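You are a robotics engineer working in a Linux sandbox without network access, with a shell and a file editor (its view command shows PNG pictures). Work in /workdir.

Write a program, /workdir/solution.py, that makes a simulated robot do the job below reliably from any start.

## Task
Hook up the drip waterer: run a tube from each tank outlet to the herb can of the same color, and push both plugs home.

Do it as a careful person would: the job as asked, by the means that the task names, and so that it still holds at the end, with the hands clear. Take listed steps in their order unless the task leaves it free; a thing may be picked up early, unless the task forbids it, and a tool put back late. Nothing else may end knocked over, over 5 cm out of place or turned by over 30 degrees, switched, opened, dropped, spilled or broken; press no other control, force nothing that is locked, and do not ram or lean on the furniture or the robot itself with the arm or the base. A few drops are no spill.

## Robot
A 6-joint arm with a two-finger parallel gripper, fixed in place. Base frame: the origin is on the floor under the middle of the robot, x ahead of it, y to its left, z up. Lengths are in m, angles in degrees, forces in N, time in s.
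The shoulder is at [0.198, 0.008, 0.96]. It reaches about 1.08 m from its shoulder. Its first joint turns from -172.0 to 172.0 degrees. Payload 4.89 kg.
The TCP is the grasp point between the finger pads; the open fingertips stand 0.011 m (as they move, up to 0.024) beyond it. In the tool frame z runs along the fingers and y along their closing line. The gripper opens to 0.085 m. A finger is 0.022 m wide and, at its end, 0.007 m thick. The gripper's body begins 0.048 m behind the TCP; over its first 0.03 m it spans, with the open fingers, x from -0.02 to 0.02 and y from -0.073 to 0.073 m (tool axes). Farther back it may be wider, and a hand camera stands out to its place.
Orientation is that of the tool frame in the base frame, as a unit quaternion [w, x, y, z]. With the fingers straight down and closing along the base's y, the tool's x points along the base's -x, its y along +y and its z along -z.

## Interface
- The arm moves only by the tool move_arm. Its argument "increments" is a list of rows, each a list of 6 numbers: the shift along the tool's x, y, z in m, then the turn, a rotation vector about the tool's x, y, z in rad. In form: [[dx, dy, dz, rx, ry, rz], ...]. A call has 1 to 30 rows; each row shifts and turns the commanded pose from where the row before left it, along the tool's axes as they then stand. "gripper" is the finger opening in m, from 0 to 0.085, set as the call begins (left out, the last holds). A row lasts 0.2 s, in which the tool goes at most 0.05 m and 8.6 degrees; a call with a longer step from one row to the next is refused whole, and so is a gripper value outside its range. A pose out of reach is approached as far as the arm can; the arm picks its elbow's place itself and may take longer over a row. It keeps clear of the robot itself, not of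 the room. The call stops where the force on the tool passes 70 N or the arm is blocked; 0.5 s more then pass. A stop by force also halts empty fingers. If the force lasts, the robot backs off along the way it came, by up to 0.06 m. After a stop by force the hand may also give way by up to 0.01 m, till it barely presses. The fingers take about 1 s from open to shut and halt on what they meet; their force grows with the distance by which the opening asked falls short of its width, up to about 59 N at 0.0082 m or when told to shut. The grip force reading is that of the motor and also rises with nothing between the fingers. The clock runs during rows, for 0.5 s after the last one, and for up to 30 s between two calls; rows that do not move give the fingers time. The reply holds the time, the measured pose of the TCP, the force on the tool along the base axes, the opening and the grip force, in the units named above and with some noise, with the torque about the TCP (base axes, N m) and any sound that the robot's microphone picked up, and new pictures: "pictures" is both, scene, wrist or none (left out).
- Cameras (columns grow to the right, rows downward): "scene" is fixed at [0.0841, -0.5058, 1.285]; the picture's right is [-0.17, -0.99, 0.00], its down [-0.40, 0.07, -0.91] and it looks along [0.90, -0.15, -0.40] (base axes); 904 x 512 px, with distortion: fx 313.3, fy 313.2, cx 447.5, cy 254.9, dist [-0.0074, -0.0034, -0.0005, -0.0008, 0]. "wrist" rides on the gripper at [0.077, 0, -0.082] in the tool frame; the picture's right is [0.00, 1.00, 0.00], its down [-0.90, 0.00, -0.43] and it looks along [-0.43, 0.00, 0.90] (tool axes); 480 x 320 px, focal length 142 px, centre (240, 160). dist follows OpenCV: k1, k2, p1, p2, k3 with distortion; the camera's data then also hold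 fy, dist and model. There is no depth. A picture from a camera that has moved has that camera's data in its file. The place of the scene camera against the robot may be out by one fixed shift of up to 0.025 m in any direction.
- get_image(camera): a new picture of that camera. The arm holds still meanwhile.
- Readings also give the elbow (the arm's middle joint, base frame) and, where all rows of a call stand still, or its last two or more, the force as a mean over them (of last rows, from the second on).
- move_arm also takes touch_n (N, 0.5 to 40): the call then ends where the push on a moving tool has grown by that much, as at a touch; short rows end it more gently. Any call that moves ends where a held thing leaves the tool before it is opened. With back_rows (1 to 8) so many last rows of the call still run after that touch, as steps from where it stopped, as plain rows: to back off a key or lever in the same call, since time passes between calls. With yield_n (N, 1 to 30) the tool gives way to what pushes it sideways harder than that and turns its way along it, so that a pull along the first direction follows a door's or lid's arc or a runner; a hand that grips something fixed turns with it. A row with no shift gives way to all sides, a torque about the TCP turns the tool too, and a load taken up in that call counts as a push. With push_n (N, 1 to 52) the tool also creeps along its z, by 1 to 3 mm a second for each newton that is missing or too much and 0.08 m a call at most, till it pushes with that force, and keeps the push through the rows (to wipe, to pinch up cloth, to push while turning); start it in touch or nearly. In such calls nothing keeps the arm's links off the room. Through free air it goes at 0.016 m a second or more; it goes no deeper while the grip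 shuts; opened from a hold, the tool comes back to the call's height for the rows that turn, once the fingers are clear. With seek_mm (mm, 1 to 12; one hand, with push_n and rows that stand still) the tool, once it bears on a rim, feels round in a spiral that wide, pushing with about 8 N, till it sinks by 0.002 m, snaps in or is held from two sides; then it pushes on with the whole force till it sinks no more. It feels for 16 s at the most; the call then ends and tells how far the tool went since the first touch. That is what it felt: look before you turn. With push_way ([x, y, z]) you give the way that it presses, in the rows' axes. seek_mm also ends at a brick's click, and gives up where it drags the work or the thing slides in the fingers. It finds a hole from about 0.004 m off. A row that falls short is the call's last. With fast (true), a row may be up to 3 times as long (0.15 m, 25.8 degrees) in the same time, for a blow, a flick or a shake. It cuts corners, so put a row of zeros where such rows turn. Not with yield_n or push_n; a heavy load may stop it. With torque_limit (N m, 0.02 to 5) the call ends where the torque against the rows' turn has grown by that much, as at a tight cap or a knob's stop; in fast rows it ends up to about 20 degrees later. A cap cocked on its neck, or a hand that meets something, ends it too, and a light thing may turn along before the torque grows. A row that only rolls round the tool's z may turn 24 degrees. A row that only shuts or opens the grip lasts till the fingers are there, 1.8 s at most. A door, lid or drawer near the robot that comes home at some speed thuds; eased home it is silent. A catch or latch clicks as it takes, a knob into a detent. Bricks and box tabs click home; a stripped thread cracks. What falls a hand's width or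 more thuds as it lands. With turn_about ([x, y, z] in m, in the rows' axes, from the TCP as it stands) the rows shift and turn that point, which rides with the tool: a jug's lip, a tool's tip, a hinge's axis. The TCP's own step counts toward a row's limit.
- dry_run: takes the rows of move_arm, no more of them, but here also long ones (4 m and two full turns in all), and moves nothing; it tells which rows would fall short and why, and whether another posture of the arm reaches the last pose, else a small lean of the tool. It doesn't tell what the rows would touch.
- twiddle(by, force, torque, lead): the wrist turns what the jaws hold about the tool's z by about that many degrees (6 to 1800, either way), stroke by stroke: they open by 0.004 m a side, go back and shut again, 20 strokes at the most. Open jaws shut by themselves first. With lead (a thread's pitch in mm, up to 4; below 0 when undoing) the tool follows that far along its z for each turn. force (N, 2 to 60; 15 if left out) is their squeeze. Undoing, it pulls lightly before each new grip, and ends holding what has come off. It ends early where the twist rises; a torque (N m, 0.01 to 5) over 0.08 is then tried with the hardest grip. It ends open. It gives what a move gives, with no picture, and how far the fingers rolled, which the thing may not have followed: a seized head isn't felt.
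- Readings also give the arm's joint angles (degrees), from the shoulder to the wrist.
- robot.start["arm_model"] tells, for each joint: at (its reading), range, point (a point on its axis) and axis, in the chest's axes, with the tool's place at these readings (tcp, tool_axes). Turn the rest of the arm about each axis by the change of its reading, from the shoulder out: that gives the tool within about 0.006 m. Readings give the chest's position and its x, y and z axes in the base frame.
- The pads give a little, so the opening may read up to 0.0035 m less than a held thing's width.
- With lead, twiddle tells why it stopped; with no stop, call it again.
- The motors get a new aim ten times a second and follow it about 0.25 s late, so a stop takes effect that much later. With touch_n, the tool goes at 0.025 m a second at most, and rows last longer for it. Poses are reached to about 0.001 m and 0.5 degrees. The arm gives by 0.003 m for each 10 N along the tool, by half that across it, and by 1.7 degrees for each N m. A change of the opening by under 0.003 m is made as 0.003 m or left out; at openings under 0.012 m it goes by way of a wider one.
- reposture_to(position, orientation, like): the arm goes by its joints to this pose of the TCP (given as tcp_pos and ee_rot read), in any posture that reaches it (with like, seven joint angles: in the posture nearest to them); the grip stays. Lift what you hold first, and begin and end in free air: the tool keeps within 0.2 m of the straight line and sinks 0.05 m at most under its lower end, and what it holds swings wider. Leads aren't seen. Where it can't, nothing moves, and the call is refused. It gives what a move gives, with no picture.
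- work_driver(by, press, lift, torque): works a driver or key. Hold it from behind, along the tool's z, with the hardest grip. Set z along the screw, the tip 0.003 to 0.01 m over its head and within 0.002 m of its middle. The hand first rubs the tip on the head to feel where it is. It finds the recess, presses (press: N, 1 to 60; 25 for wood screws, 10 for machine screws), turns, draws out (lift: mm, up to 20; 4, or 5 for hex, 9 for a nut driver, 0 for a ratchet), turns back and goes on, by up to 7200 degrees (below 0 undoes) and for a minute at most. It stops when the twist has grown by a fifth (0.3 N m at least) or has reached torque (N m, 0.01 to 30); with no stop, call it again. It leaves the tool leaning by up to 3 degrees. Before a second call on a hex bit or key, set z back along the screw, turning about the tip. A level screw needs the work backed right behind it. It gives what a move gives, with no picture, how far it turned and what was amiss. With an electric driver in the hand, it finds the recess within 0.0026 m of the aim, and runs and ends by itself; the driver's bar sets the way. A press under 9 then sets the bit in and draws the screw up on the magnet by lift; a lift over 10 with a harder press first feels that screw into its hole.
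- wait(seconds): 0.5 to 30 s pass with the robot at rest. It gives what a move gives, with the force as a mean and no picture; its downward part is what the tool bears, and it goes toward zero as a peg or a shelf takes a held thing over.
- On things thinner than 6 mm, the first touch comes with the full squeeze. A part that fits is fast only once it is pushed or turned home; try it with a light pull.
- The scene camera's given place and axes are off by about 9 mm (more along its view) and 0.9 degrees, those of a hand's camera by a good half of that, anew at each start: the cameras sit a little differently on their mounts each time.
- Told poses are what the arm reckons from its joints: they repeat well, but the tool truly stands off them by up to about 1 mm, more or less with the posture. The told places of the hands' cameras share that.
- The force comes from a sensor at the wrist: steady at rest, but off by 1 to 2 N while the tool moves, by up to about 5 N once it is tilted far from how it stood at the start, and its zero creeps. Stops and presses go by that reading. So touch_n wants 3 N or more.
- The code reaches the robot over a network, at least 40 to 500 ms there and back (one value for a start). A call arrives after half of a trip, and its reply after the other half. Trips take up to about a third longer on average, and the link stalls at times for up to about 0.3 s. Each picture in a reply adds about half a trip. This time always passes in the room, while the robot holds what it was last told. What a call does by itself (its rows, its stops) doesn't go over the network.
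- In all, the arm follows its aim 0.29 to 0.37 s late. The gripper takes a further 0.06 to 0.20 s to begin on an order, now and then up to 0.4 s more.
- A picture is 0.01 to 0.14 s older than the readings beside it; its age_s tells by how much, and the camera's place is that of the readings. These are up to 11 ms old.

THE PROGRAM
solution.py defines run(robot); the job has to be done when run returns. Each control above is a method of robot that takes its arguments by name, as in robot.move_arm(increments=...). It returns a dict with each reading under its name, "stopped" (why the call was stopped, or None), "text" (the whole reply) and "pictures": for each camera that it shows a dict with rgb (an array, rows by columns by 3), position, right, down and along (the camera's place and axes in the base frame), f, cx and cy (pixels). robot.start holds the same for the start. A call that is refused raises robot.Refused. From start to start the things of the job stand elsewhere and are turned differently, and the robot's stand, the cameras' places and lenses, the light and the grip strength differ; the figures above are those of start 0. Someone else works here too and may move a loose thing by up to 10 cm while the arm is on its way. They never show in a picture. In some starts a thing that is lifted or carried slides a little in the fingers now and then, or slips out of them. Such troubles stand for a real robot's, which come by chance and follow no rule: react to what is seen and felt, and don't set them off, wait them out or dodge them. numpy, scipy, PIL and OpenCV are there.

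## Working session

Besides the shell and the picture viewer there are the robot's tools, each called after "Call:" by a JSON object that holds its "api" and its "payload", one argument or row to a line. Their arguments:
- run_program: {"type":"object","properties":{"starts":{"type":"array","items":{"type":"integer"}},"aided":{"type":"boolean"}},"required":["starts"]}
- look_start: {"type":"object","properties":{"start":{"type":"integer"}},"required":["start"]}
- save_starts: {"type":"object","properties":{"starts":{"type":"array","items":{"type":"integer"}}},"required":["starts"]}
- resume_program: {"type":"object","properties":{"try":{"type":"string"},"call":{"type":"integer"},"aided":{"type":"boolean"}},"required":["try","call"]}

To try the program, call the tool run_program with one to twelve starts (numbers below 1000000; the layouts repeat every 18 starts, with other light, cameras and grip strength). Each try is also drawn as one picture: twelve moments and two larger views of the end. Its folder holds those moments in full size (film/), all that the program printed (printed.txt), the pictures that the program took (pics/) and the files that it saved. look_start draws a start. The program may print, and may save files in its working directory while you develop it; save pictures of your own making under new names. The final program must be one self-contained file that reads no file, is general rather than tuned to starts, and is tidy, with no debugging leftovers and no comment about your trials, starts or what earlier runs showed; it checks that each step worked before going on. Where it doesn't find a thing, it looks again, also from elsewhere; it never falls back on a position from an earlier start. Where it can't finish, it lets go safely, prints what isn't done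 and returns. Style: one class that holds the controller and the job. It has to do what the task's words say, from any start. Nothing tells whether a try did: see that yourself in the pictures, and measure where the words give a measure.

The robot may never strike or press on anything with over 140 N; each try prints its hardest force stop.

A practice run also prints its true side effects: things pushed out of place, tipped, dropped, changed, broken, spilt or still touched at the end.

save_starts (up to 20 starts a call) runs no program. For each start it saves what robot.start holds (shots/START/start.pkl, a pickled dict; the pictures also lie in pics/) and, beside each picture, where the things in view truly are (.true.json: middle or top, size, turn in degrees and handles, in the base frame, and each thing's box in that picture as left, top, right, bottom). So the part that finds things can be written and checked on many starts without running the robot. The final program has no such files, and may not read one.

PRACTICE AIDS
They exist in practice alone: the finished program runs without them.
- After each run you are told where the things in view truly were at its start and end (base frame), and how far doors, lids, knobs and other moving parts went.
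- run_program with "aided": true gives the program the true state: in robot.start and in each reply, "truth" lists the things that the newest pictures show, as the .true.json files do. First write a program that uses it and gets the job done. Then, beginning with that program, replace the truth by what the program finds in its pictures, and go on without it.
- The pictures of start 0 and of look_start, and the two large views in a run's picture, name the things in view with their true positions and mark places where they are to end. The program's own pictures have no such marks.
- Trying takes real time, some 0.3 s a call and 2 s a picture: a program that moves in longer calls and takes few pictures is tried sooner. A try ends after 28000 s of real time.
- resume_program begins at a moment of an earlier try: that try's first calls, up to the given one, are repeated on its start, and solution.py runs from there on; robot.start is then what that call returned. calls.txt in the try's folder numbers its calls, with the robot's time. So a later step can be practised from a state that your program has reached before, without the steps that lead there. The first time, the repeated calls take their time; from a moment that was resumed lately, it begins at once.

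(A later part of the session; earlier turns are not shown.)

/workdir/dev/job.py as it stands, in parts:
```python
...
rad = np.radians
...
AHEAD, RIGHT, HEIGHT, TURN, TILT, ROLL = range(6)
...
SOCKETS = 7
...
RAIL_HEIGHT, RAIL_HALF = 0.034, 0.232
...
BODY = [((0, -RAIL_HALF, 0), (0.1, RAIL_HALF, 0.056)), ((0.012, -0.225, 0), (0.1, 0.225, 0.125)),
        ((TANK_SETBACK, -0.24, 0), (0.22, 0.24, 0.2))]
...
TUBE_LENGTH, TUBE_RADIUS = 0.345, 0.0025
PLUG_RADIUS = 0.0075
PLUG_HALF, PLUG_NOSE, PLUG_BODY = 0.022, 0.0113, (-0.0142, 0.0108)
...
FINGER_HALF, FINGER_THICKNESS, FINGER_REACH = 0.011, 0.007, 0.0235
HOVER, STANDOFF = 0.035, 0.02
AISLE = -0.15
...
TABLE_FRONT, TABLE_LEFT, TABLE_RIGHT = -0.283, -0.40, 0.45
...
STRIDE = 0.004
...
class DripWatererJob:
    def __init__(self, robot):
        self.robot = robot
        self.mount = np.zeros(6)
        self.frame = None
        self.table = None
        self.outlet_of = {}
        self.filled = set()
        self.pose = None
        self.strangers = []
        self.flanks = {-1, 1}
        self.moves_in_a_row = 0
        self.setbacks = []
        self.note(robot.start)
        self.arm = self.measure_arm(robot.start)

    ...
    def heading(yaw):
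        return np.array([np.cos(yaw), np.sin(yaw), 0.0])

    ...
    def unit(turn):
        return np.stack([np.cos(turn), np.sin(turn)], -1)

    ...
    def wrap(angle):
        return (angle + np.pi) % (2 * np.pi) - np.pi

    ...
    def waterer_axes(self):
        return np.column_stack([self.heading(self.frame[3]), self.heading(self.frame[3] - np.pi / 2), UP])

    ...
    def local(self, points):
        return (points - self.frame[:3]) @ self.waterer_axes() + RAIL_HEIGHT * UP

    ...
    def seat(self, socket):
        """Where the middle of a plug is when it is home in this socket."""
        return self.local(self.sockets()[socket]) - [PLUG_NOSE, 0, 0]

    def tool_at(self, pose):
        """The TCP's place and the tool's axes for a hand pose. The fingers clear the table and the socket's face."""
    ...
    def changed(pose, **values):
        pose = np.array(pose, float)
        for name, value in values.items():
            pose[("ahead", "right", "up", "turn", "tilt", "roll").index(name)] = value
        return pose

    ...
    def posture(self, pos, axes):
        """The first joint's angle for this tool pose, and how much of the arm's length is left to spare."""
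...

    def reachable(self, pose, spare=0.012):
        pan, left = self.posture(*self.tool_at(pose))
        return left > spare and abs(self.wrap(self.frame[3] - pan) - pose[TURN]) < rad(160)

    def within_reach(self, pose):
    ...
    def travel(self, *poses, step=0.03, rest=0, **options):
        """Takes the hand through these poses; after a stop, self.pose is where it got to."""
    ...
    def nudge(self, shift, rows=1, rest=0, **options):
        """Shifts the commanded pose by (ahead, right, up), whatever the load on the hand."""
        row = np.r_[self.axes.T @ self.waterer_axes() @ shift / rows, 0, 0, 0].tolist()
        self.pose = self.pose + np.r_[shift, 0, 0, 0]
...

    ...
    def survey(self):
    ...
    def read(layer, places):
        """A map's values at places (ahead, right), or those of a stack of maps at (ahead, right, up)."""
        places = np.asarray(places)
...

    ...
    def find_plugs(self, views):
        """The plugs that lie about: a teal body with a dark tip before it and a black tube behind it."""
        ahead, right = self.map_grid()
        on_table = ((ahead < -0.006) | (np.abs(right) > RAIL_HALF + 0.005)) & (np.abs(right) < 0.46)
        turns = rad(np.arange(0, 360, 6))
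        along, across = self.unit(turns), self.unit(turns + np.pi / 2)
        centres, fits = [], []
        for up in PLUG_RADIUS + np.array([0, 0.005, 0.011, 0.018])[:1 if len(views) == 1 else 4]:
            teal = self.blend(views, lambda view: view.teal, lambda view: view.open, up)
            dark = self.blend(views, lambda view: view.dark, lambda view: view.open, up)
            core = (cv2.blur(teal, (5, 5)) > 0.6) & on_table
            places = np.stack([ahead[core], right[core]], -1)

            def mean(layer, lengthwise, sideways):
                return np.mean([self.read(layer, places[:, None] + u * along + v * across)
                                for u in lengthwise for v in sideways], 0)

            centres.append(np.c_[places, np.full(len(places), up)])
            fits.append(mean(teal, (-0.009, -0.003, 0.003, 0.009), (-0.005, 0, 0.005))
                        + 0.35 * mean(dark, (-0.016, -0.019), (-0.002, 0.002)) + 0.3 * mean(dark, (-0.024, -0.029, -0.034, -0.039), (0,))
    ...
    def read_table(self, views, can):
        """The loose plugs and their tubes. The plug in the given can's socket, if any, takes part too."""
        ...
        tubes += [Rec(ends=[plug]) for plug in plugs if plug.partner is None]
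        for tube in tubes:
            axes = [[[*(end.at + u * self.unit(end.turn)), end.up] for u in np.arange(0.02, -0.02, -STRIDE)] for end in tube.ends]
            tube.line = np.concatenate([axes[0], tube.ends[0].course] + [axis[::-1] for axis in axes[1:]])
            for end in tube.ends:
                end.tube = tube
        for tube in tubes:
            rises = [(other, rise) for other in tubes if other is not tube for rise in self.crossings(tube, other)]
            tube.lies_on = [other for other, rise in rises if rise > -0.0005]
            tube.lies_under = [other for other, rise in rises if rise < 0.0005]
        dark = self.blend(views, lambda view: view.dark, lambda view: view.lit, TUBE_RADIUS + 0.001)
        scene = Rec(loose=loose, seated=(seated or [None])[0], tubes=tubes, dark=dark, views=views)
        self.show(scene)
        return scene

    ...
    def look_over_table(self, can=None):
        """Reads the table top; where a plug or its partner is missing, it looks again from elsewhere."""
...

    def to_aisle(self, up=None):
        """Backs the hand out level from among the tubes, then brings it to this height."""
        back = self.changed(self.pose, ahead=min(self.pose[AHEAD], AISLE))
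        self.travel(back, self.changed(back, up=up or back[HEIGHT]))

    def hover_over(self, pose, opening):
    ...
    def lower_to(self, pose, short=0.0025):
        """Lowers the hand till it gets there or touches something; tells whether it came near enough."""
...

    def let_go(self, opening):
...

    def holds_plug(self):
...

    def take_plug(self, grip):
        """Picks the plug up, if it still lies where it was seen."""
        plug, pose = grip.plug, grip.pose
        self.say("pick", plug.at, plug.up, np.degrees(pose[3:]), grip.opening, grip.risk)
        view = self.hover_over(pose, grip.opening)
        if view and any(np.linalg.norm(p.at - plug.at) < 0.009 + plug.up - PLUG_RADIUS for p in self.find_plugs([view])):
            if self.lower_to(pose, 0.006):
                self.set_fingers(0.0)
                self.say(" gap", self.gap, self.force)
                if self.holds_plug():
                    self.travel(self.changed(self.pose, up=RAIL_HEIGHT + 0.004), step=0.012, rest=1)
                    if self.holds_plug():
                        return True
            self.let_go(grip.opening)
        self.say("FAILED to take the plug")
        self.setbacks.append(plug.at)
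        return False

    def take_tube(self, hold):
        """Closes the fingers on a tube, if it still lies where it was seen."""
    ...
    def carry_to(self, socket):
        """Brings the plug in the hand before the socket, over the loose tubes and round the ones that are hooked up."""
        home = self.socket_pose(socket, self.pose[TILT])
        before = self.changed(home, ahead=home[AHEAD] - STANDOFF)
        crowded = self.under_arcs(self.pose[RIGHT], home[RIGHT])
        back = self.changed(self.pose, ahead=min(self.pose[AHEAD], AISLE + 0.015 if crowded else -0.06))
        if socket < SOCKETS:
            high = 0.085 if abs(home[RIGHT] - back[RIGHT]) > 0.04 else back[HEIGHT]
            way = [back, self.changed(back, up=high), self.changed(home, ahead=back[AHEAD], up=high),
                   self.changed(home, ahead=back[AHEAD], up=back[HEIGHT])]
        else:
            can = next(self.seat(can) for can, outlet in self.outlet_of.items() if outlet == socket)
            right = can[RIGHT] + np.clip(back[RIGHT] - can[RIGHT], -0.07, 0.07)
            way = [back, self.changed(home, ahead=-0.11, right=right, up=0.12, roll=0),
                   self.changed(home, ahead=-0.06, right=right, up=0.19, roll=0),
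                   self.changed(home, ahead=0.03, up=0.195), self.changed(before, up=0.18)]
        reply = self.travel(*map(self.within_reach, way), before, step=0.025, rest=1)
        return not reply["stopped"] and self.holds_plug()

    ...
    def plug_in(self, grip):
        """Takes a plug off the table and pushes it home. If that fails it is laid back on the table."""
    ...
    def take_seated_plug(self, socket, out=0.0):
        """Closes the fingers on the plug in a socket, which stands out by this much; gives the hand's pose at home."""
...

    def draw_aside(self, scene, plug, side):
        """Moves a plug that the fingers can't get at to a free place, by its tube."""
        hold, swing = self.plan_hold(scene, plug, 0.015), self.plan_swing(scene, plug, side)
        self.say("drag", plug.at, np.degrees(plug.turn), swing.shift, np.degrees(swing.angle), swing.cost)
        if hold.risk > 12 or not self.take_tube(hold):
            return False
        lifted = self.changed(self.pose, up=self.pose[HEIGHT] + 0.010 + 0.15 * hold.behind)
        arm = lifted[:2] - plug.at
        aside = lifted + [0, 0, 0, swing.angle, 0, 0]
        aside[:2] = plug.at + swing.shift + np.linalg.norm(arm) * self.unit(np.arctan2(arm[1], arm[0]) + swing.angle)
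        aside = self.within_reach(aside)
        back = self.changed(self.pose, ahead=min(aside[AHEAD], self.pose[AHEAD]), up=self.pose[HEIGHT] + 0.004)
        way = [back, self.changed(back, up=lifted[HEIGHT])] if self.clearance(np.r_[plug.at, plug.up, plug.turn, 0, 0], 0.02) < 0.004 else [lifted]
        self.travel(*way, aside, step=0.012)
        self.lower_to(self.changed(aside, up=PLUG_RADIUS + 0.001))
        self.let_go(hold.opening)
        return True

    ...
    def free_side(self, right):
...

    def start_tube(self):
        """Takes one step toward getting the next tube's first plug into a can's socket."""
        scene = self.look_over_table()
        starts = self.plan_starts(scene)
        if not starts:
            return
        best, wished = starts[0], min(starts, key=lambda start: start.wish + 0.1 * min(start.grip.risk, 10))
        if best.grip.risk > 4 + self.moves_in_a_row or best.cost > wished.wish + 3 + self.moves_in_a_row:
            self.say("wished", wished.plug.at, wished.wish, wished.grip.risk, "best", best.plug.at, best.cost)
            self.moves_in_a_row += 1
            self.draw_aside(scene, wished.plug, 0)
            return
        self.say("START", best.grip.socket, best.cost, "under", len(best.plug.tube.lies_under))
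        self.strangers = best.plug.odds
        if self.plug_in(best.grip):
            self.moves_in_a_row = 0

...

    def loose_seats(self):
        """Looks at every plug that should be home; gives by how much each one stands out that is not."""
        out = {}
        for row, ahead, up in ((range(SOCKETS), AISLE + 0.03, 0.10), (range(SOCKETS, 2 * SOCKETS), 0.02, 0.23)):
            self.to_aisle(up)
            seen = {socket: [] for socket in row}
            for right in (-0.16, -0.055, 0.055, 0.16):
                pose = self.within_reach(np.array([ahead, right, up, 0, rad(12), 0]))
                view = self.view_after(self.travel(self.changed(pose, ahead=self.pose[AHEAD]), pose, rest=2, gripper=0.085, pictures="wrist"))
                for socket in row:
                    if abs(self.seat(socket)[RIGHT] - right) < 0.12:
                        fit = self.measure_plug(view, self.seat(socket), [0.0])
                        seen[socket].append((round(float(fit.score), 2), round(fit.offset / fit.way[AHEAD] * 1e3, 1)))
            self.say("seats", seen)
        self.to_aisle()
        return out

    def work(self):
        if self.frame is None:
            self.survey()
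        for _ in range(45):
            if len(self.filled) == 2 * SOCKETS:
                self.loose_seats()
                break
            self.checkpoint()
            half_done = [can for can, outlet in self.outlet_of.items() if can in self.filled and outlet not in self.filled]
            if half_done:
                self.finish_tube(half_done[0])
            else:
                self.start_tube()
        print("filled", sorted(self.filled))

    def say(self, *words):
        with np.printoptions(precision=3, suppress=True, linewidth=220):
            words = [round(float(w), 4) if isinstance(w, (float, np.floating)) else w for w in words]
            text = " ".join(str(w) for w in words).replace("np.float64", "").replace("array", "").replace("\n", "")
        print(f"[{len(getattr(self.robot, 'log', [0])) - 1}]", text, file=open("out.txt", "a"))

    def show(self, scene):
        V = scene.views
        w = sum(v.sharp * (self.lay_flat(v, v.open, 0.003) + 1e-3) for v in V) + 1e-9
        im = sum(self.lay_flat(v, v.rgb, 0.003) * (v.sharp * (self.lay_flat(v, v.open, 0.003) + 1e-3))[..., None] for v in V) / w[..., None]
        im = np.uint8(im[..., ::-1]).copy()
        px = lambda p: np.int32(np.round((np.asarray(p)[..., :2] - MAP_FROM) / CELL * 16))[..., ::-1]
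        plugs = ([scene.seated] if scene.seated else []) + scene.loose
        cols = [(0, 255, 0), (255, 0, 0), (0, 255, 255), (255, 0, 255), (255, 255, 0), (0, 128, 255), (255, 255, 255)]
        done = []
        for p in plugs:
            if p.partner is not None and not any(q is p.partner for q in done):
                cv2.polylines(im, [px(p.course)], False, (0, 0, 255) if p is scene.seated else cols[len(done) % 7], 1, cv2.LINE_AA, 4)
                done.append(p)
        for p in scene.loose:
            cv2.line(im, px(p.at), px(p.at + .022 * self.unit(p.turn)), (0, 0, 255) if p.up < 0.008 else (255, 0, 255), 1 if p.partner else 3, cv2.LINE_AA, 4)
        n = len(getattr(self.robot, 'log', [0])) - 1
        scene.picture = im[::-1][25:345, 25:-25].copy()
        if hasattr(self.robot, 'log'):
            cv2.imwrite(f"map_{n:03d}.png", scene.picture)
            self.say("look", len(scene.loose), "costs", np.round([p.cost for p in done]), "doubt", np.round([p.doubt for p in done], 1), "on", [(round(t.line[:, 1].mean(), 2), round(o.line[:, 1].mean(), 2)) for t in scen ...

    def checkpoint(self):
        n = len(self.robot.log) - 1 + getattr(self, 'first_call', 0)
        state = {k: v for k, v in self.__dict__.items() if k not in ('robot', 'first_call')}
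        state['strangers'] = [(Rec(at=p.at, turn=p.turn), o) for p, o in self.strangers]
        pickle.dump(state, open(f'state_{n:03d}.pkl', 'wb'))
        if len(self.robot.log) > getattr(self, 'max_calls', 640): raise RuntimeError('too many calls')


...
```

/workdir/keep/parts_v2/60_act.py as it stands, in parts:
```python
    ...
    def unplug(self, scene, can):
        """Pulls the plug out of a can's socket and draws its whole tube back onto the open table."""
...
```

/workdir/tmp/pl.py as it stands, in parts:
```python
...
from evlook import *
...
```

View /workdir/tmp/v.png

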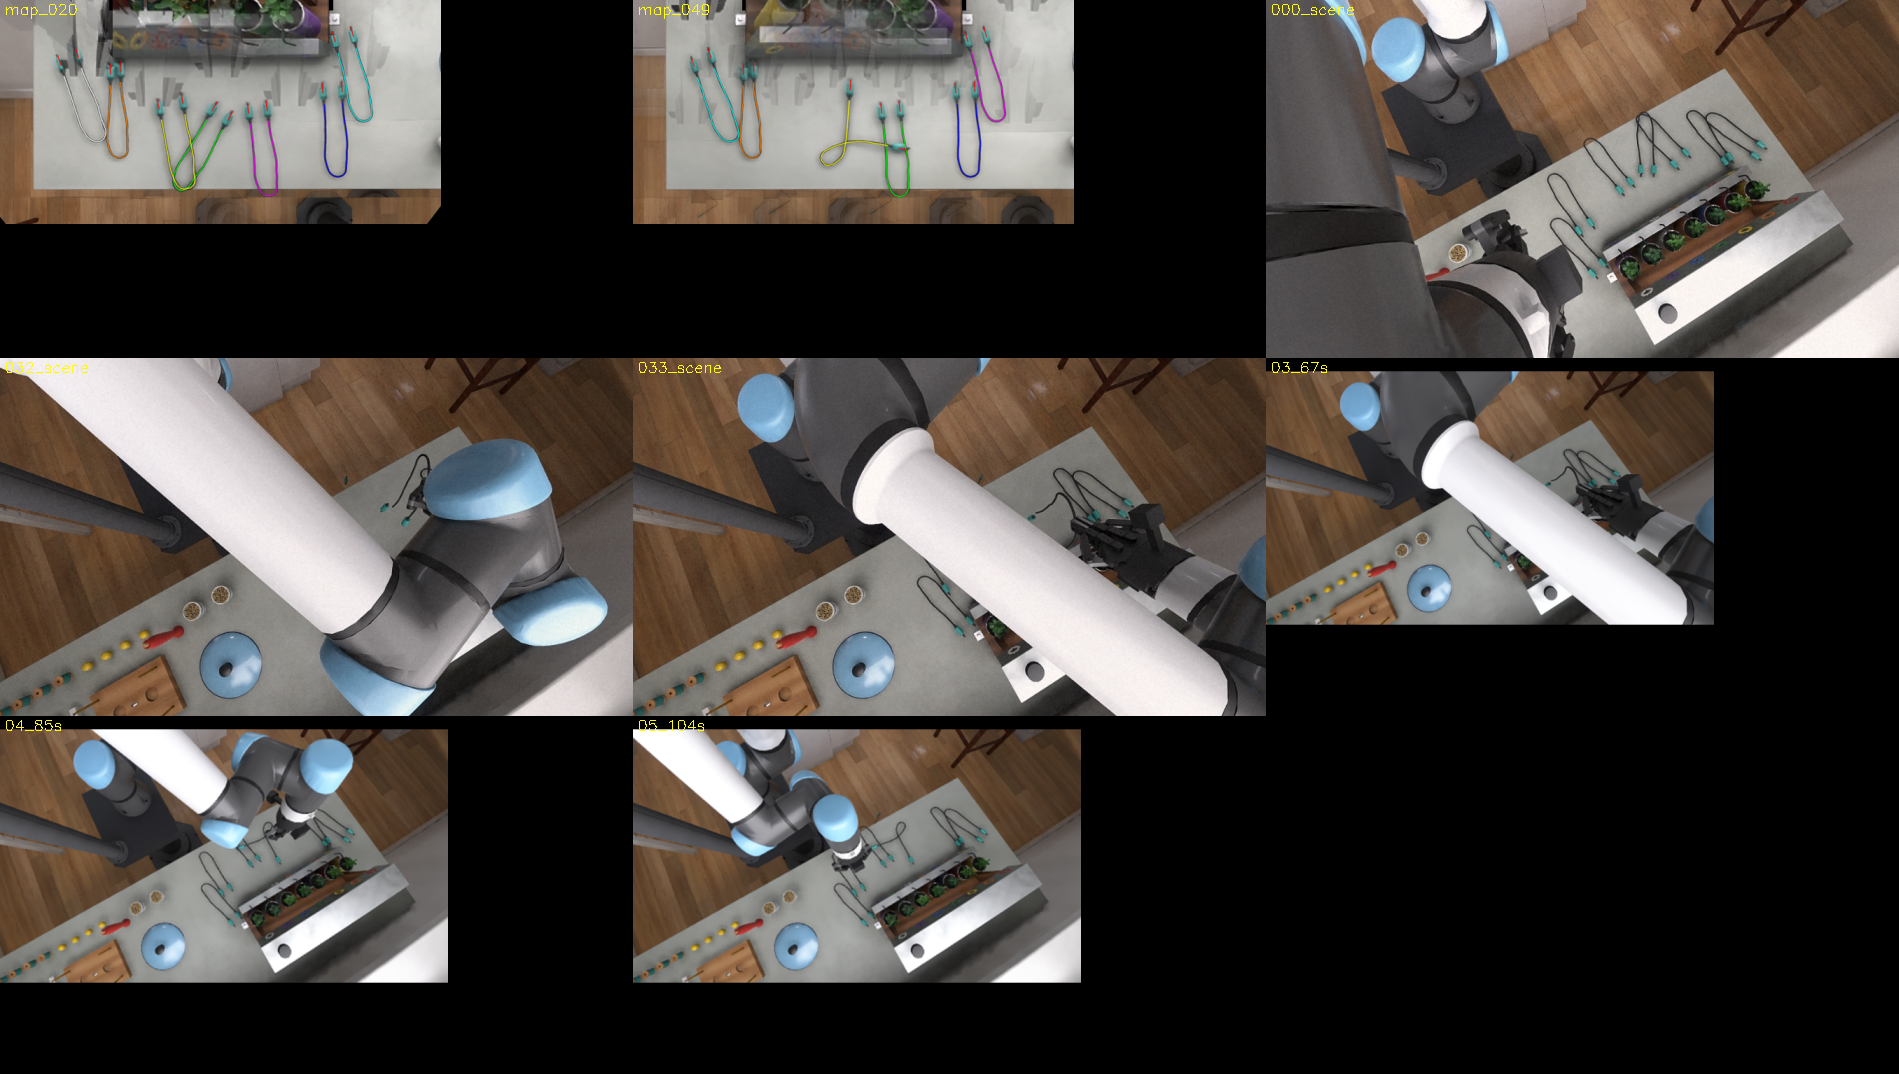

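```bash
cd /workdir && mkdir -p keep/parts_v3 && cp dev/parts/*.py keep/parts_v3/ && cat > dev/parts/50_plan.py <<'E'
    # Room for the hand

    @staticmethod
    def hand_points(opening):
        """Points on the outside of the hand, in the tool's axes."""
        half = opening / 2
        outline = np.array([(FINGER_REACH, -0.011, 0.011, half + FINGER_THICKNESS), (-0.010, -0.011, 0.011, half + 0.014),
                            (-0.028, -0.018, 0.018, half + 0.032), (-0.060, -0.02, 0.02, 0.066), (-0.068, -0.04, 0.095, 0.05),
                            (-0.100, -0.07, 0.095, 0.045), (-0.140, -0.07, 0.06, 0.045), (-0.240, -0.05, 0.05, 0.05)])
        depths = np.r_[np.arange(FINGER_REACH, -0.07, -0.006), np.arange(-0.07, -0.24, -0.015)]
        front, back, side = (np.interp(-depths, -outline[:, 0], outline[:, k])[:, None, None] for k in (1, 2, 3))
        x = front + (back - front) * np.linspace(0, 1, 4)[:, None]
        y = side * np.linspace(-1, 1, 5)
        return np.stack(np.broadcast_arrays(x, y, depths[:, None, None]), -1).reshape(-1, 3)

    def clearance(self, pose, opening, apart_from=None):
        """How far the hand stays from the waterer and from the plugs that are home."""
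        pos, axes = self.tool_at(pose)
        points = self.local(pos + self.hand_points(opening) @ axes.T)[:, None]
        boxes = BODY + [(self.seat(socket) - [0.03, 0.008, 0.008], self.seat(socket) + [0.01, 0.008, 0.008])
                        for socket in self.filled - {apart_from}]
        low, high = np.moveaxis(np.array(boxes, float), 1, 0)
        return np.linalg.norm(np.maximum(np.maximum(low - points, points - high), 0), axis=-1).min()

    def footprint(self, at, turn, inner, outer, lengthwise):
        across = np.linspace(inner, outer, 5)
        return (at + np.linspace(*lengthwise, 9)[:, None, None] * self.unit(turn)
                + np.r_[-across, across][:, None] * self.unit(turn + np.pi / 2)).reshape(-1, 2)

    def from_plugs(self, points, plugs):
        """How far the nearest of these points is from the skin of these plugs."""
        least = 1.0
        for plug in plugs:
            along, across = (np.abs((points - plug.at) @ self.unit(plug.turn + angle)) for angle in (0, np.pi / 2))
            for half, radius in ((PLUG_NOSE + 0.001, PLUG_RADIUS), (PLUG_HALF, 0.0035)):
                outside = np.stack([along - half, across - radius])
                least = min(least, (np.linalg.norm(np.maximum(outside, 0), axis=0) + np.minimum(outside.max(0), 0)).min())
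        return least

    @staticmethod
    def from_tubes(points, tubes):
        """How far the nearest of these points is from the skin of these tubes, seen from above."""
        return min([cdist(points, tube.line[:, :2]).min() - TUBE_RADIUS for tube in tubes] + [1.0])

    @staticmethod
    def over_table(at, margin):
        return at[AHEAD] > TABLE_FRONT + margin and TABLE_LEFT + margin < at[RIGHT] < TABLE_RIGHT - margin

    def setbacks_at(self, at):
        return sum(np.linalg.norm(at - place) < 0.012 for place in self.setbacks)

    def hooked_up(self):
        return [can for can, outlet in self.outlet_of.items() if {can, outlet} <= self.filled]

    def under_arcs(self, right, other):
        """Whether tubes that are hooked up stand out from the waterer anywhere between these two places."""
        spans = [sorted(self.seat(s)[RIGHT] for s in (can, outlet)) for can, outlet in self.outlet_of.items() if can in self.filled]
        return any(low - 0.06 < max(right, other) and high + 0.06 > min(right, other) for low, high in spans)

    def among_arcs(self, at):
        """How deep a place lies where tubes that are hooked up may run low enough to get behind a finger."""
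        return max([min(at[AHEAD] + 0.085, 0.11 - abs(at[RIGHT] - self.seat(can)[RIGHT])) for can in self.hooked_up()] + [-1.0])

    # Choosing what to take and where to put it

    def pinch_risk(self, scene, plug):
        """The risk that the fingers meet something else as they come down beside a plug, and their best opening."""
        plugs = [other for other in scene.loose if other is not plug]
        tubes = [tube for tube in scene.tubes if tube is not plug.tube]
        options = []
        for opening in (0.030, 0.026, 0.022):
            ground = self.footprint(plug.at, plug.turn, 0.0105, opening / 2 + FINGER_THICKNESS, (-0.017, 0.008))
            options.append(((0.030 - opening) * 60 + max(0.003 - self.from_plugs(ground, plugs), 0) * 700
                            + 1.5 * (self.from_tubes(ground, tubes) < 0.001), opening))
        risk, opening = min(options)
        return (risk + 2.5 * self.setbacks_at(plug.at) + np.clip(400 * self.among_arcs(plug.at), 0, 8)
                + 3 * (self.from_tubes(plug.at[None], plug.tube.lies_under) < 0.012)), opening

    def socket_pose(self, socket, tilt, spare=0.015):
        """The hand's pose with a plug home in this socket, rolled as little as the arm's reach allows."""
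        for roll in rad(np.array([0, -8, 8, -16, 16, -24, 24])):
            pose = np.r_[self.seat(socket), 0, tilt, roll]
            if self.reachable(pose, spare):
                return pose
        return None

    def plan_grip(self, scene, plug, socket):
        """The least risky way to take a plug off the table so that the hand can bring it to the socket."""
        risk, opening = self.pinch_risk(scene, plug)
        risk += 150 * (plug.up - PLUG_RADIUS)
        best = Rec(risk=np.inf)
        for tilt in rad(np.array([18, 12, 24, 30, 35])):
            end = self.socket_pose(socket, tilt)
            for roll in rad(np.array([0, -6, 6])):
                pose = np.r_[plug.at, plug.up, plug.turn, tilt, roll]
                if end is not None and self.reachable(pose) and (room := self.clearance(pose, opening)) > 0.004:
                    cost = risk + abs(tilt - rad(18)) * 3 + abs(roll) * 6 + max(0.012 - room, 0) * 100 + abs(end[ROLL]) * 2
                    if cost < best.risk:
                        best = Rec(plug=plug, socket=socket, pose=pose, opening=opening, risk=cost)
                    break
        return best

    def plan_starts(self, scene):
        """The ways to begin the next tube, best first. The row of cans fills outward from where it was begun and the
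        tubes keep their order from left to right, so that each one's other plug trails where the hand can get at it."""
        done = [socket for socket in self.filled if socket < SOCKETS]
        sockets = [s for s in range(SOCKETS) if s not in done and (not done or s + 1 in done or s - 1 in done)]
        options = []
        for socket in sockets:
            target = self.seat(socket)[RIGHT]
            side = np.sign(socket - np.mean(done)) if done else 0
            for plug in scene.loose:
                other = plug.partner or plug
                lag = other.at[RIGHT] - target
                crowding = min(max(0.085 - (lag * side if done else abs(lag)), 0), max(0.22 - abs(lag), 0))
                rest = [p for p in scene.loose if p.tube is not plug.tube]
                on_left = sum(p.at[RIGHT] < (plug.at[RIGHT] + other.at[RIGHT]) / 2 for p in rest) / 2
                out_of_order = abs(on_left - sum(s not in done for s in range(socket)))
                passed = sum((p.at[RIGHT] - target) * (p.at[RIGHT] - plug.at[RIGHT]) < 0 for p in rest)
                covered = sum(abs(p.at[RIGHT] - target) < 0.05 and p.at[AHEAD] > -0.06 for p in rest)
                outer_plug = (other.at[RIGHT] - plug.at[RIGHT]) * np.sign(lag) < 0
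                cost = (crowding * 40 + out_of_order * 1.2 + passed * 0.6 + covered * 0.8 + abs(plug.at[RIGHT] - target) * 4
                        + plug.doubt + outer_plug * 1.5 + 2 * min(len(plug.tube.lies_under), 2)
                        + (0 if done else (socket - SOCKETS // 2) ** 2 * 0.25))
                options.append((cost, socket, plug))
        starts = []
        for cost, socket, plug in sorted(options, key=lambda option: option[0])[:12]:
            grip = self.plan_grip(scene, plug, socket)
            starts.append(Rec(plug=plug, grip=grip, wish=cost, cost=cost + grip.risk))
        return sorted(starts, key=lambda start: start.cost)

    def plan_hold(self, scene, plug, wish, farthest=TUBE_LENGTH / 2 - 0.022, flips=(False, True)):
        """Where to take a plug's tube: as near the wished distance behind the plug as there is room for the fingers.

        The hand faces the plug, or away from it when flipped."""
        course = plug.course
        others = [tube for tube in scene.tubes if tube is not plug.tube]
        smooth = ndimage.gaussian_filter1d(course, 1.0, axis=0, mode="nearest")
        best = Rec(risk=np.inf)
        for n in range(3, min(len(course) - 3, int(farthest / STRIDE))):
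            at, way = smooth[n, :2], smooth[n - 3] - smooth[n + 3]
            toward = np.arctan2(way[1], way[0])
            up = PLUG_RADIUS - 0.0005 + max(np.median(course[n - 2:n + 3, 2]) - 0.005, 0)
            near = others + [Rec(line=course[np.abs(np.arange(len(course)) - n) > 7])]
            base = (abs(n * STRIDE - wish) * 40 + 40 * (up - PLUG_RADIUS) + 2.5 * self.setbacks_at(at)
                    + np.clip(400 * self.among_arcs(at), 0, 8)
                    + 3 * (1 - self.read(scene.dark, course[n - 1:n + 2, :2]).mean()) * (up < 0.012))
            if base > best.risk or not self.over_table(at, 0.008):
                continue
            for opening in (0.018, 0.012):
                ground = self.footprint(at, toward, 0.0, opening / 2 + FINGER_THICKNESS, (-FINGER_HALF, FINGER_HALF))
                risk = (base + (0.018 - opening) * 100 + max(0.002 - self.from_plugs(ground, scene.loose), 0) * 1000
                        + min(max(0.002 - self.from_tubes(ground, near), 0) * 900, 4))
                for flipped in flips:
                    turn = self.wrap(toward + np.pi * flipped)
                    pose = np.r_[at + (FINGER_HALF + 0.0045 - PLUG_NOSE) * self.unit(turn), up, turn, 0, 0]
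                    cost = risk + 0.1 * abs(turn)
                    if cost < best.risk and self.reachable(pose) and self.clearance(pose, opening) > 0.006:
                        best = Rec(plug=plug, pose=pose, flipped=flipped, at=at, opening=opening, risk=cost,
                                   behind=PLUG_HALF + n * STRIDE)
        return best

    @staticmethod
    def bend_of(plug):
        return plug.course[min(round(TUBE_LENGTH / 2 / STRIDE), len(plug.course) - 1), :2]

    def plan_swing(self, scene, hold, side):
        """How to swing the held leg about the tube's bend, and slide it lengthwise, so that its plug can be taken.

        Of two equal ways, the one toward this side is chosen. The more has been tried in vain, the farther it goes."""
        plug = hold.plug
        bend = self.bend_of(plug)
        leg = plug.at - bend
        way = leg / np.linalg.norm(leg)
        anchored = plug.partner is not None and plug.partner is scene.seated
        plugs = [other for other in scene.loose if other.tube is not plug.tube]
        tubes = [tube for tube in scene.tubes if tube is not plug.tube]
        options = []
        for angle in rad(np.array([0, -12, 12, -20, 20, -28, 28, -38, 38, -50, 50, -65, 65, -80, 80, -100, 100])):
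            for slide in (0,) if anchored else (0, 0.03, -0.03, -0.06, -0.09):
                at = bend + slide * way + np.linalg.norm(leg) * self.unit(np.arctan2(leg[1], leg[0]) + angle)
                turn = self.wrap(plug.turn + angle)
                mates = [Rec(at=plug.partner.at + slide * way, turn=plug.partner.turn)] if plug.partner and not anchored else []
                pose = np.r_[at, PLUG_RADIUS, turn, rad(18), 0]
                ground = self.footprint(at, turn, 0, 0.025, (-0.03, 0.025))
                cost = (abs(angle) * 1.2 + abs(slide) * 12 - 0.4 * side * np.sign(at[RIGHT] - plug.at[RIGHT])
                        + max(0.015 - self.from_plugs(ground, plugs + mates), 0) * 200
                        + max(0.006 - self.from_tubes(ground, tubes), 0) * 200
                        + max(0.025 - self.clearance(pose, 0.03), 0) * 300 + np.clip(self.among_arcs(at) + 0.025, 0, 0.05) * 150
                        + max(-0.18 - at[AHEAD], 0) * 60 + 20 * (not self.over_table(at, 0.04))
                        + 20 * (not self.reachable(pose, 0.02))
                        + max(min(0.03 + 0.02 * self.in_vain, 0.12) - np.linalg.norm(at - plug.at), 0) * 150)
                if plug.partner:
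                    other_leg = plug.partner.at - bend
                    across = np.array([-other_leg[1], other_leg[0]]) / np.linalg.norm(other_leg)
                    before, after = (hold.at - bend) @ across, (at - bend - slide * way) @ across
                    cost += (12 if anchored else 3) * (before * np.sign(after) < -0.005) + max(0.06 - abs(after), 0) * 60
                options.append(Rec(cost=cost, angle=angle, slide=slide * way))
        return min(options, key=lambda option: option.cost)

    def plan_lift(self, scene):
        """How to take, beside its bend, a loose tube that lies on the one being hooked up, or else one on top of that."""
        own = scene.seated.tube
        options = [Rec(risk=np.inf)]
        for indirect, tubes in enumerate((own.lies_under, [top for cover in own.lies_under for top in cover.lies_under])):
            for tube in tubes:
                for plug in tube.ends if tube is not own and len(tube.ends) == 2 else []:
                    hold = self.plan_hold(scene, plug, TUBE_LENGTH / 2 - 0.038, flips=[False])
                    hold.risk += 1.5 * indirect + 3 * any(top is not own for top in tube.lies_under)
                    options.append(hold)
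        return min(options, key=lambda hold: hold.risk)

    def plan_landing(self, scene, hold):
        """Where to lay a tube that is held beside its bend, off the one being hooked up: its plugs' place and heading."""
        tube, own = hold.plug.tube, scene.seated.tube
        tubes = [other for other in scene.tubes if other is not tube and other is not own]
        plugs = [other for other in scene.loose if other.tube is not tube]
        side = np.sign(tube.line[:, RIGHT].mean() - scene.seated.at[RIGHT])
        best = Rec(cost=np.inf)
        for turn in rad(np.array([0, -30, 30, -60, 60, -90, 90])):
            for at in np.mgrid[-0.075:-0.2:-0.035, -0.34:0.39:0.02].reshape(2, -1).T:
                if not self.over_table(at - (TUBE_LENGTH / 2 + 0.01) * self.unit(turn), 0.015):
                    continue
                body, head = self.footprint(at, turn, 0, 0.03, (-0.19, 0.02)), self.footprint(at, turn, 0, 0.04, (-0.02, 0.03))
                cost = (max(0.04 - self.from_tubes(body, [own]), 0) * 200 + abs(turn) * 0.5
                        + sum(max(0.08 - np.linalg.norm(other.at - at), 0) for other in plugs) * 50
                        + sum((self.from_tubes(head, [other]) < 0.004) + 0.7 * (self.from_tubes(body, [other]) < 0.01) for other in tubes)
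                        + np.clip(self.among_arcs(at) + 0.05, 0, 0.05) * 100
                        + abs(at[RIGHT] - scene.seated.at[RIGHT] - side * 0.2) * 4)
                for tilt in rad(np.array([-45, -25])):
                    touch = np.r_[at + (0.115 - hold.behind) * self.unit(turn), 0.26, turn, tilt, 0]
                    if cost + tilt * 3 < best.cost and self.reachable(touch) and self.reachable(np.r_[at, 0, turn, 0, 0]):
                        best = Rec(cost=cost + tilt * 3, at=at, touch=touch)
        return best

    def plan_pull(self, scene, plugs):
        """How to take one of these plugs, or its tube close behind it, whichever way it lies."""
        options = [Rec(risk=np.inf)]
        for plug in plugs:
            hold = self.plan_hold(scene, plug, 0.012, 0.07)
            hold.risk += 2
            options.append(hold)
            risk, opening = self.pinch_risk(scene, plug)
            for flipped in (False, True):
                for tilt in rad(np.array([0, 15])):
                    pose = np.r_[plug.at, max(plug.up - 0.003, PLUG_RADIUS), self.wrap(plug.turn + np.pi * flipped), tilt, 0]
                    if self.reachable(pose) and (room := self.clearance(pose, opening)) > 0.004:
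                        options.append(Rec(plug=plug, pose=pose, flipped=flipped, opening=opening, behind=0.0,
                                           risk=risk + tilt + 0.3 * abs(pose[TURN]) + max(0.012 - room, 0) * 100
                                           + max(plug.at[AHEAD] + 0.12, 0) * 10))
        return min(options, key=lambda option: option.risk)

    def plan_lane(self, tubes):
        """The freest stretch of the aisle, clear of these tubes, as the places (right) where it begins and ends."""
        points = np.concatenate([tube.line[:, RIGHT] for tube in tubes] + [[]])
        free = [self.seat(can)[RIGHT] for can in range(SOCKETS) if can not in self.hooked_up()]
        options = []
        for middle in np.arange(-0.16, 0.21, 0.02):
            for way in (-1, 1):
                begin, end = middle - 0.12 * way, middle + 0.18 * way
                options.append((np.clip((0.23 - np.abs(points - middle)) / 0.08, 0, 1).sum() / 50
                                + min(abs(right - middle + 0.18 * way) for right in free) * 4
                                + 5 * (not self.reachable(np.array([AISLE, begin, 0.38, 0, 0, 0]), 0.04))
                                + 5 * (not self.reachable(np.array([AISLE, end, 0.05, 0, 0, 0]), 0.04)), begin, end))
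        return min(options)[1:]
E
python3 - <<'E'
import re
p='/workdir/dev/parts/60_act.py'; s=open(p).read()
s=s.replace('''    def to_aisle(self, up=None):
        """Backs the hand out level from among the tubes, then brings it to this height."""
        back = self.changed(self.pose, ahead=min(self.pose[AHEAD], AISLE))
        self.travel(back, self.changed(back, up=up or back[HEIGHT]))
''','''    def back_out(self):
        """Backs the hand out level from under the tubes that are hooked up; tells whether none of them held it back."""
        if self.pose[AHEAD] < -0.11 or self.pose[HEIGHT] > 0.15 or not self.under_arcs(*[self.pose[RIGHT]] * 2):
            return True
        return not self.travel(self.changed(self.pose, ahead=-0.11), step=0.01, touch_n=7)["stopped"]

    def to_aisle(self, up=None):
        """Brings the hand out to the aisle, over any tube that is in its way, and then to this height."""
        for _ in range(5):
            if self.back_out():
                break
            eased = self.changed(self.pose, ahead=self.pose[AHEAD] + 0.015)
            self.travel(eased, self.changed(eased, up=eased[HEIGHT] + 0.025), step=0.01, touch_n=12)
        back = self.changed(self.pose, ahead=min(self.pose[AHEAD], AISLE))
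        self.travel(back, self.changed(back, up=up or back[HEIGHT]))
''')
s=s.replace('''                    self.travel(self.changed(self.pose, up=RAIL_HEIGHT + 0.004), step=0.012, rest=1)
                    if self.holds_plug():
                        return True
''','''                    low = self.pose
                    reply = self.travel(self.changed(low, up=RAIL_HEIGHT + 0.004), step=0.006, touch_n=9, rest=1)
                    if self.holds_plug() and not reply["stopped"] and self.back_out():
                        return True
                    self.travel(self.changed(low, up=self.pose[HEIGHT]))
                    self.lower_to(low)
''')
s=s.replace('''        back = self.changed(self.pose, ahead=min(self.pose[AHEAD], AISLE + 0.015 if crowded else -0.06))
        if socket''','''        back = self.changed(self.pose, ahead=min(self.pose[AHEAD], AISLE + 0.015 if crowded else -0.06))
        if socket''')
i=s.index('    def draw_aside(')
s=s[:i]+'''    def unplug(self, socket):
        """Pulls the plug out of a socket; tells whether it is in the hand."""
        self.say("unplug", socket)
        self.to_aisle(self.seat(socket)[HEIGHT] + HOVER)
        if self.take_seated_plug(socket) is None:
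            return False
        for _ in range(7):
            reply = self.nudge([-0.005, 0, 0], rows=2, rest=2)
            self.say("  pull", self.force @ self.waterer_axes(), self.gap, reply.get("heard"), reply["stopped"])
            if reply["stopped"] or not self.holds_plug():
                self.let_go(0.028)
                return False
        self.filled.discard(socket)
        return True

    def draw_aside(self, scene, plug, side):
        """Moves a plug that the fingers can't get at to a free place, by its tube."""
        hold = self.plan_hold(scene, plug, 0.015)
        if hold.risk > 14:
            return False
        swing = self.plan_swing(scene, hold, side)
        self.say("drag", plug.at, np.degrees(plug.turn), swing.slide, np.degrees(swing.angle), swing.cost)
        if not self.take_tube(hold):
            return False
        bend, low = self.bend_of(plug), self.pose
        arm = low[:2] - bend
        angle = swing.angle * (1.1 + 2 * hold.behind)
        way = []
        for share in np.linspace(0, 1, 5):
            place = bend + min(2 * share, 1) * swing.slide + np.linalg.norm(arm) * self.unit(np.arctan2(arm[1], arm[0]) + share * angle)
            turn = np.clip(low[TURN] + share * angle, *self.turn_range(low))
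            way.append(self.within_reach(np.r_[place, low[HEIGHT] + 0.010 + 0.15 * hold.behind, turn, 0, 0]))
        if self.clearance(np.r_[plug.at, plug.up, plug.turn, 0, 0], 0.02) < 0.004:
            way[0][HEIGHT] = way[1][HEIGHT] = low[HEIGHT] + 0.004
        self.travel(*way, step=0.006, touch_n=7)
        self.lower_to(self.changed(self.pose, up=PLUG_RADIUS + 0.001))
        self.let_go(hold.opening)
        return True

    def lift_off(self, scene, hold):
        """Lifts a tube by its bend till both legs hang clear of the tube beneath, and lays it down away from that."""
        landing = self.plan_landing(scene, hold)
        self.say("LIFT", hold.plug.at, hold.behind, hold.risk, "to", getattr(landing, "touch", None), landing.cost)
        if landing.cost > 12 or not self.take_tube(hold):
            return False
        low, touch = self.pose, landing.touch
        forward = np.clip(-0.14 - low[AHEAD], 0, 0.09) * self.unit(low[TURN])
        up = [np.r_[low[:2] + share * forward, height, low[TURN], lean * touch[TILT], 0]
              for share, height, lean in ((0.2, 0.07, 0.6), (0.6, 0.14, 1), (1, 0.19, 1), (1, 0.28, 1))]
        across = self.unit(low[TURN] + np.pi / 2)
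        free_leg = np.sign((hold.plug.partner.course[round(hold.behind / STRIDE) - 8, :2] - hold.at) @ across)
        along, aside = self.unit(touch[TURN]), free_leg * self.unit(touch[TURN] + np.pi / 2)
        down = [np.r_[touch[:2] - back * along + side * aside, height, touch[TURN], lean * touch[TILT], 0]
                for back, side, height, lean in ((0, 0.02, 0.27, 1), (0, 0.02, 0.205, 1), (0.005, -0.025, 0.18, 1), (0.03, -0.025, 0.13, 0.9),
                                                 (0.07, -0.02, 0.08, 0.6), (0.10, -0.02, 0.035, 0.27), (0.115, -0.02, 0.025, 0))]
        for way, options in ((up + down[:1], dict(step=0.008, touch_n=6, rest=6)), (down[1:], dict(step=0.015))):
            if self.travel(*map(self.within_reach, way), **options)["stopped"] and self.gap < 0.002:
                break
        else:
            self.lower_to(self.changed(self.pose, up=0.011))
        self.let_go(hold.opening)
        self.travel(self.changed(self.pose, tilt=0))
        return True

    def pull_free(self, flipped, tubes):
        """Pulls the tube in the hand up and back till it hangs free, then draws it down along the aisle, plug first."""
        begin, end = self.plan_lane(tubes)
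        self.say("lane", begin, end)
        start = self.changed(self.pose, tilt=0, roll=0)
        for sway in (0, 0.05, -0.05):
            way = [self.changed(start, ahead=ahead, right=np.clip(start[RIGHT] + sway, -0.25, 0.25), up=up)
                   for ahead, up in ((-0.17, 0.11), (-0.21, 0.25), (-0.23, 0.47)) if up > self.pose[HEIGHT] - 0.03]
            if not self.travel(*map(self.within_reach, way), step=0.008, touch_n=4)["stopped"] or self.gap < 0.002:
                break
            self.travel(self.changed(self.pose, up=self.pose[HEIGHT] - 0.04))
        else:
            self.travel(self.changed(self.pose, ahead=-0.13, up=0.06))
            self.lower_to(self.changed(self.pose, up=PLUG_RADIUS + 0.001))
            self.let_go(0.026)
            return
        turn = np.sign(end - begin) * (-np.pi / 2 if flipped else np.pi / 2)
        down = [self.within_reach(np.array([AISLE - 0.01, begin + share * (end - begin), up, turn, 0, 0]))
                for share, up in ((0, 0.42), (0, 0.35), (0.3, 0.31), (0.6, 0.24), (0.85, 0.14), (1, 0.04))]
        if self.gap > 0.002 and not self.travel(down[0], step=0.015, rest=10)["stopped"]:
            if not self.travel(*down[1:], step=0.012)["stopped"]:
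                self.lower_to(self.changed(self.pose, up=PLUG_RADIUS + 0.001))
        self.let_go(0.026)
'''
open(p,'w').write(s)
p='/workdir/dev/parts/10_motion.py'; s=open(p).read()
s=s.replace('''    def reachable(self, pose, spare=0.012):
        pan, left = self.posture(*self.tool_at(pose))
        return left > spare and abs(self.wrap(self.frame[3] - pan) - pose[TURN]) < rad(160)
''','''    def turn_range(self, pose):
        pan, _ = self.posture(*self.tool_at(pose))
        return self.wrap(self.frame[3] - pan) + rad(np.array([-160, 160]))

    def reachable(self, pose, spare=0.012):
        least, most = self.turn_range(pose)
        return self.posture(*self.tool_at(pose))[1] > spare and least < pose[TURN] < most
''')
open(p,'w').write(s)
p='/workdir/dev/parts/00_head.py'; s=open(p).read()
s=s.replace("        self.moves_in_a_row = 0\n","        self.in_vain = 0\n        self.unchecked = None\n")
open(p,'w').write(s)
p='/workdir/dev/parts/40_table.py'; s=open(p).read()
s=s.replace("if rise < 0.0005]","if rise < 0.0015]")
s=s.replace('''            tube.lies_on = [other for other, rise in rises if rise > -0.0005]
''','')
s=s.replace('''            core = (cv2.blur(teal, (5, 5)) > 0.6) & on_table
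''','''            core = (cv2.blur(teal, (5, 5)) > 0.6) & on_table & ~(seated & (up > 0.015))
''')
s=s.replace('''        turns = rad(np.arange(0, 360, 6))
''','''        seated = (ahead > -0.025) & np.any([np.abs(right - self.seat(s)[RIGHT]) < 0.015 for s in self.filled if s < SOCKETS], 0)
        turns = rad(np.arange(0, 360, 6))
''')
open(p,'w').write(s)
p='/workdir/dev/tail_dev.py'; s=open(p).read()
s=s.replace('''"on", [(round(t.line[:, 1].mean(), 2), round(o.line[:, 1].mean(), 2)) for t in scene.tubes for o in t.lies_on]''','''"top", np.round([p.course[:, 2].max() for p in done], 3), "under", [(round(t.line[:, 1].mean(), 2), round(o.line[:, 1].mean(), 2)) for t in scene.tubes for o in t.lies_under]''')
s=s.replace("'max_calls', 640","'max_calls', 760")
open(p,'w').write(s)
p='/workdir/dev/parts/70_job.py'; s=open(p).read()
i=s.index('    def start_tube('); k=s.index('    def loose_seats(')
s=s[:i]+'''    def start_tube(self, scene):
        """Takes one step toward getting the next tube's first plug into a can's socket."""
        astray = [plug for plug in scene.loose if plug.partner is None or plug.course[:, HEIGHT].max() > 0.03]
        pull = self.plan_pull(scene, astray)
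        if pull.risk < 8 + self.in_vain and self.in_vain % 5 < 4:
            self.say("PULL", pull.plug.at, pull.behind, pull.risk)
            if self.take_tube(pull) if pull.behind else self.take_plug(pull):
                self.pull_free(pull.flipped, [tube for tube in scene.tubes if all(tube is not plug.tube for plug in astray)])
            return
        starts = self.plan_starts(scene)
        if not starts:
            return
        best, wished = starts[0], min(starts, key=lambda start: start.wish + 0.1 * min(start.grip.risk, 10))
        if best.grip.risk > 4 + self.in_vain or best.cost > wished.wish + 3 + self.in_vain:
            self.say("wished", wished.plug.at, wished.wish, wished.grip.risk, "best", best.plug.at, best.cost)
            self.draw_aside(scene, wished.plug, 0)
            return
        self.say("START", best.grip.socket, best.cost, "under", len(best.plug.tube.lies_under))
        self.strangers = best.plug.odds
        self.plug_in(best.grip)

    def finish_tube(self, scene, can):
        """Takes one step toward getting the other plug of this can's tube into its tank outlet."""
        own, plug = scene.seated.tube, scene.seated.partner
        self.say("FINISH", can, plug and plug.at, plug and plug.doubt, "under", len(own.lies_under))
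        self.strangers = [(other, 0.6 * odds) for other, odds in scene.seated.odds]
        singles = [other for other in scene.loose if other.partner is None]
        if plug is None and len(singles) == 1 and len(scene.loose) == 2 * SOCKETS - len(self.filled):
            plug = singles[0]
            plug.doubt = 0.0
        if (plug is None and self.in_vain > 0) or self.in_vain > 8:
            if self.unplug(can):
                self.pull_free(False, [tube for tube in scene.tubes if len(tube.ends) == 2 and tube is not own])
            return
        if plug is None:
            return
        lift = self.plan_lift(scene)
        if lift.risk < 9 and self.in_vain < 5 and self.lift_off(scene, lift):
            return
        if lift.risk < 9 and self.in_vain < 3:
            return
        grip = self.plan_grip(scene, plug, self.outlet_of[can])
        if grip.risk > 4 + 0.5 * self.in_vain or plug.doubt > 0.2 + 0.1 * self.in_vain:
            self.say(" risk", grip.risk)
            self.draw_aside(scene, plug, self.free_side(self.seat(can)[RIGHT]))
        elif self.plug_in(grip):
            self.unchecked = can

    def check_tube(self):
        """Looks whether the tube last begun has left the table; if not, another tube's plug is in its outlet.

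        Gives what lies on the table, or None where that has been changed since."""
        can = self.unchecked
        scene = self.look_over_table(can)
        middle = scene.seated.course[round(0.14 / STRIDE):round(0.24 / STRIDE)]
        if scene.seated.partner is None or middle[:, HEIGHT].max() > 0.02 or middle[:, AHEAD].min() > -0.14:
            self.unchecked = None
            return self.read_table(scene.views, None) if scene.seated.partner else scene
        self.say("WRONG plug in the outlet of", can)
        if self.unplug(self.outlet_of[can]):
            self.unchecked, self.strangers = None, []
            self.pull_free(False, [tube for tube in scene.tubes if len(tube.ends) == 2])
        return None

'''+s[k:]
i=s.index('    def work(')
s=s[:i]+'''    def work(self):
        if self.frame is None:
            self.survey()
        for _ in range(70):
            if len(self.filled) == 2 * SOCKETS:
                self.loose_seats()
                break
            self.checkpoint()
            before = set(self.filled)
            begun = [can for can, outlet in self.outlet_of.items() if can in self.filled and outlet not in self.filled]
            if begun:
                self.finish_tube(self.look_over_table(begun[0]), begun[0])
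            elif scene := self.look_over_table() if self.unchecked is None else self.check_tube():
                self.start_tube(scene)
            self.in_vain = self.in_vain + 1 if self.filled == before else 0
            if self.in_vain > 14:
                break
        print("filled", sorted(self.filled))
'''
open(p,'w').write(s)
E
grep -n "lies_on\|moves_in_a_row\|finger_room" dev/parts/*.py dev/*.py tmp/pl.py | grep -v job.py
```

```text
(no output)
```

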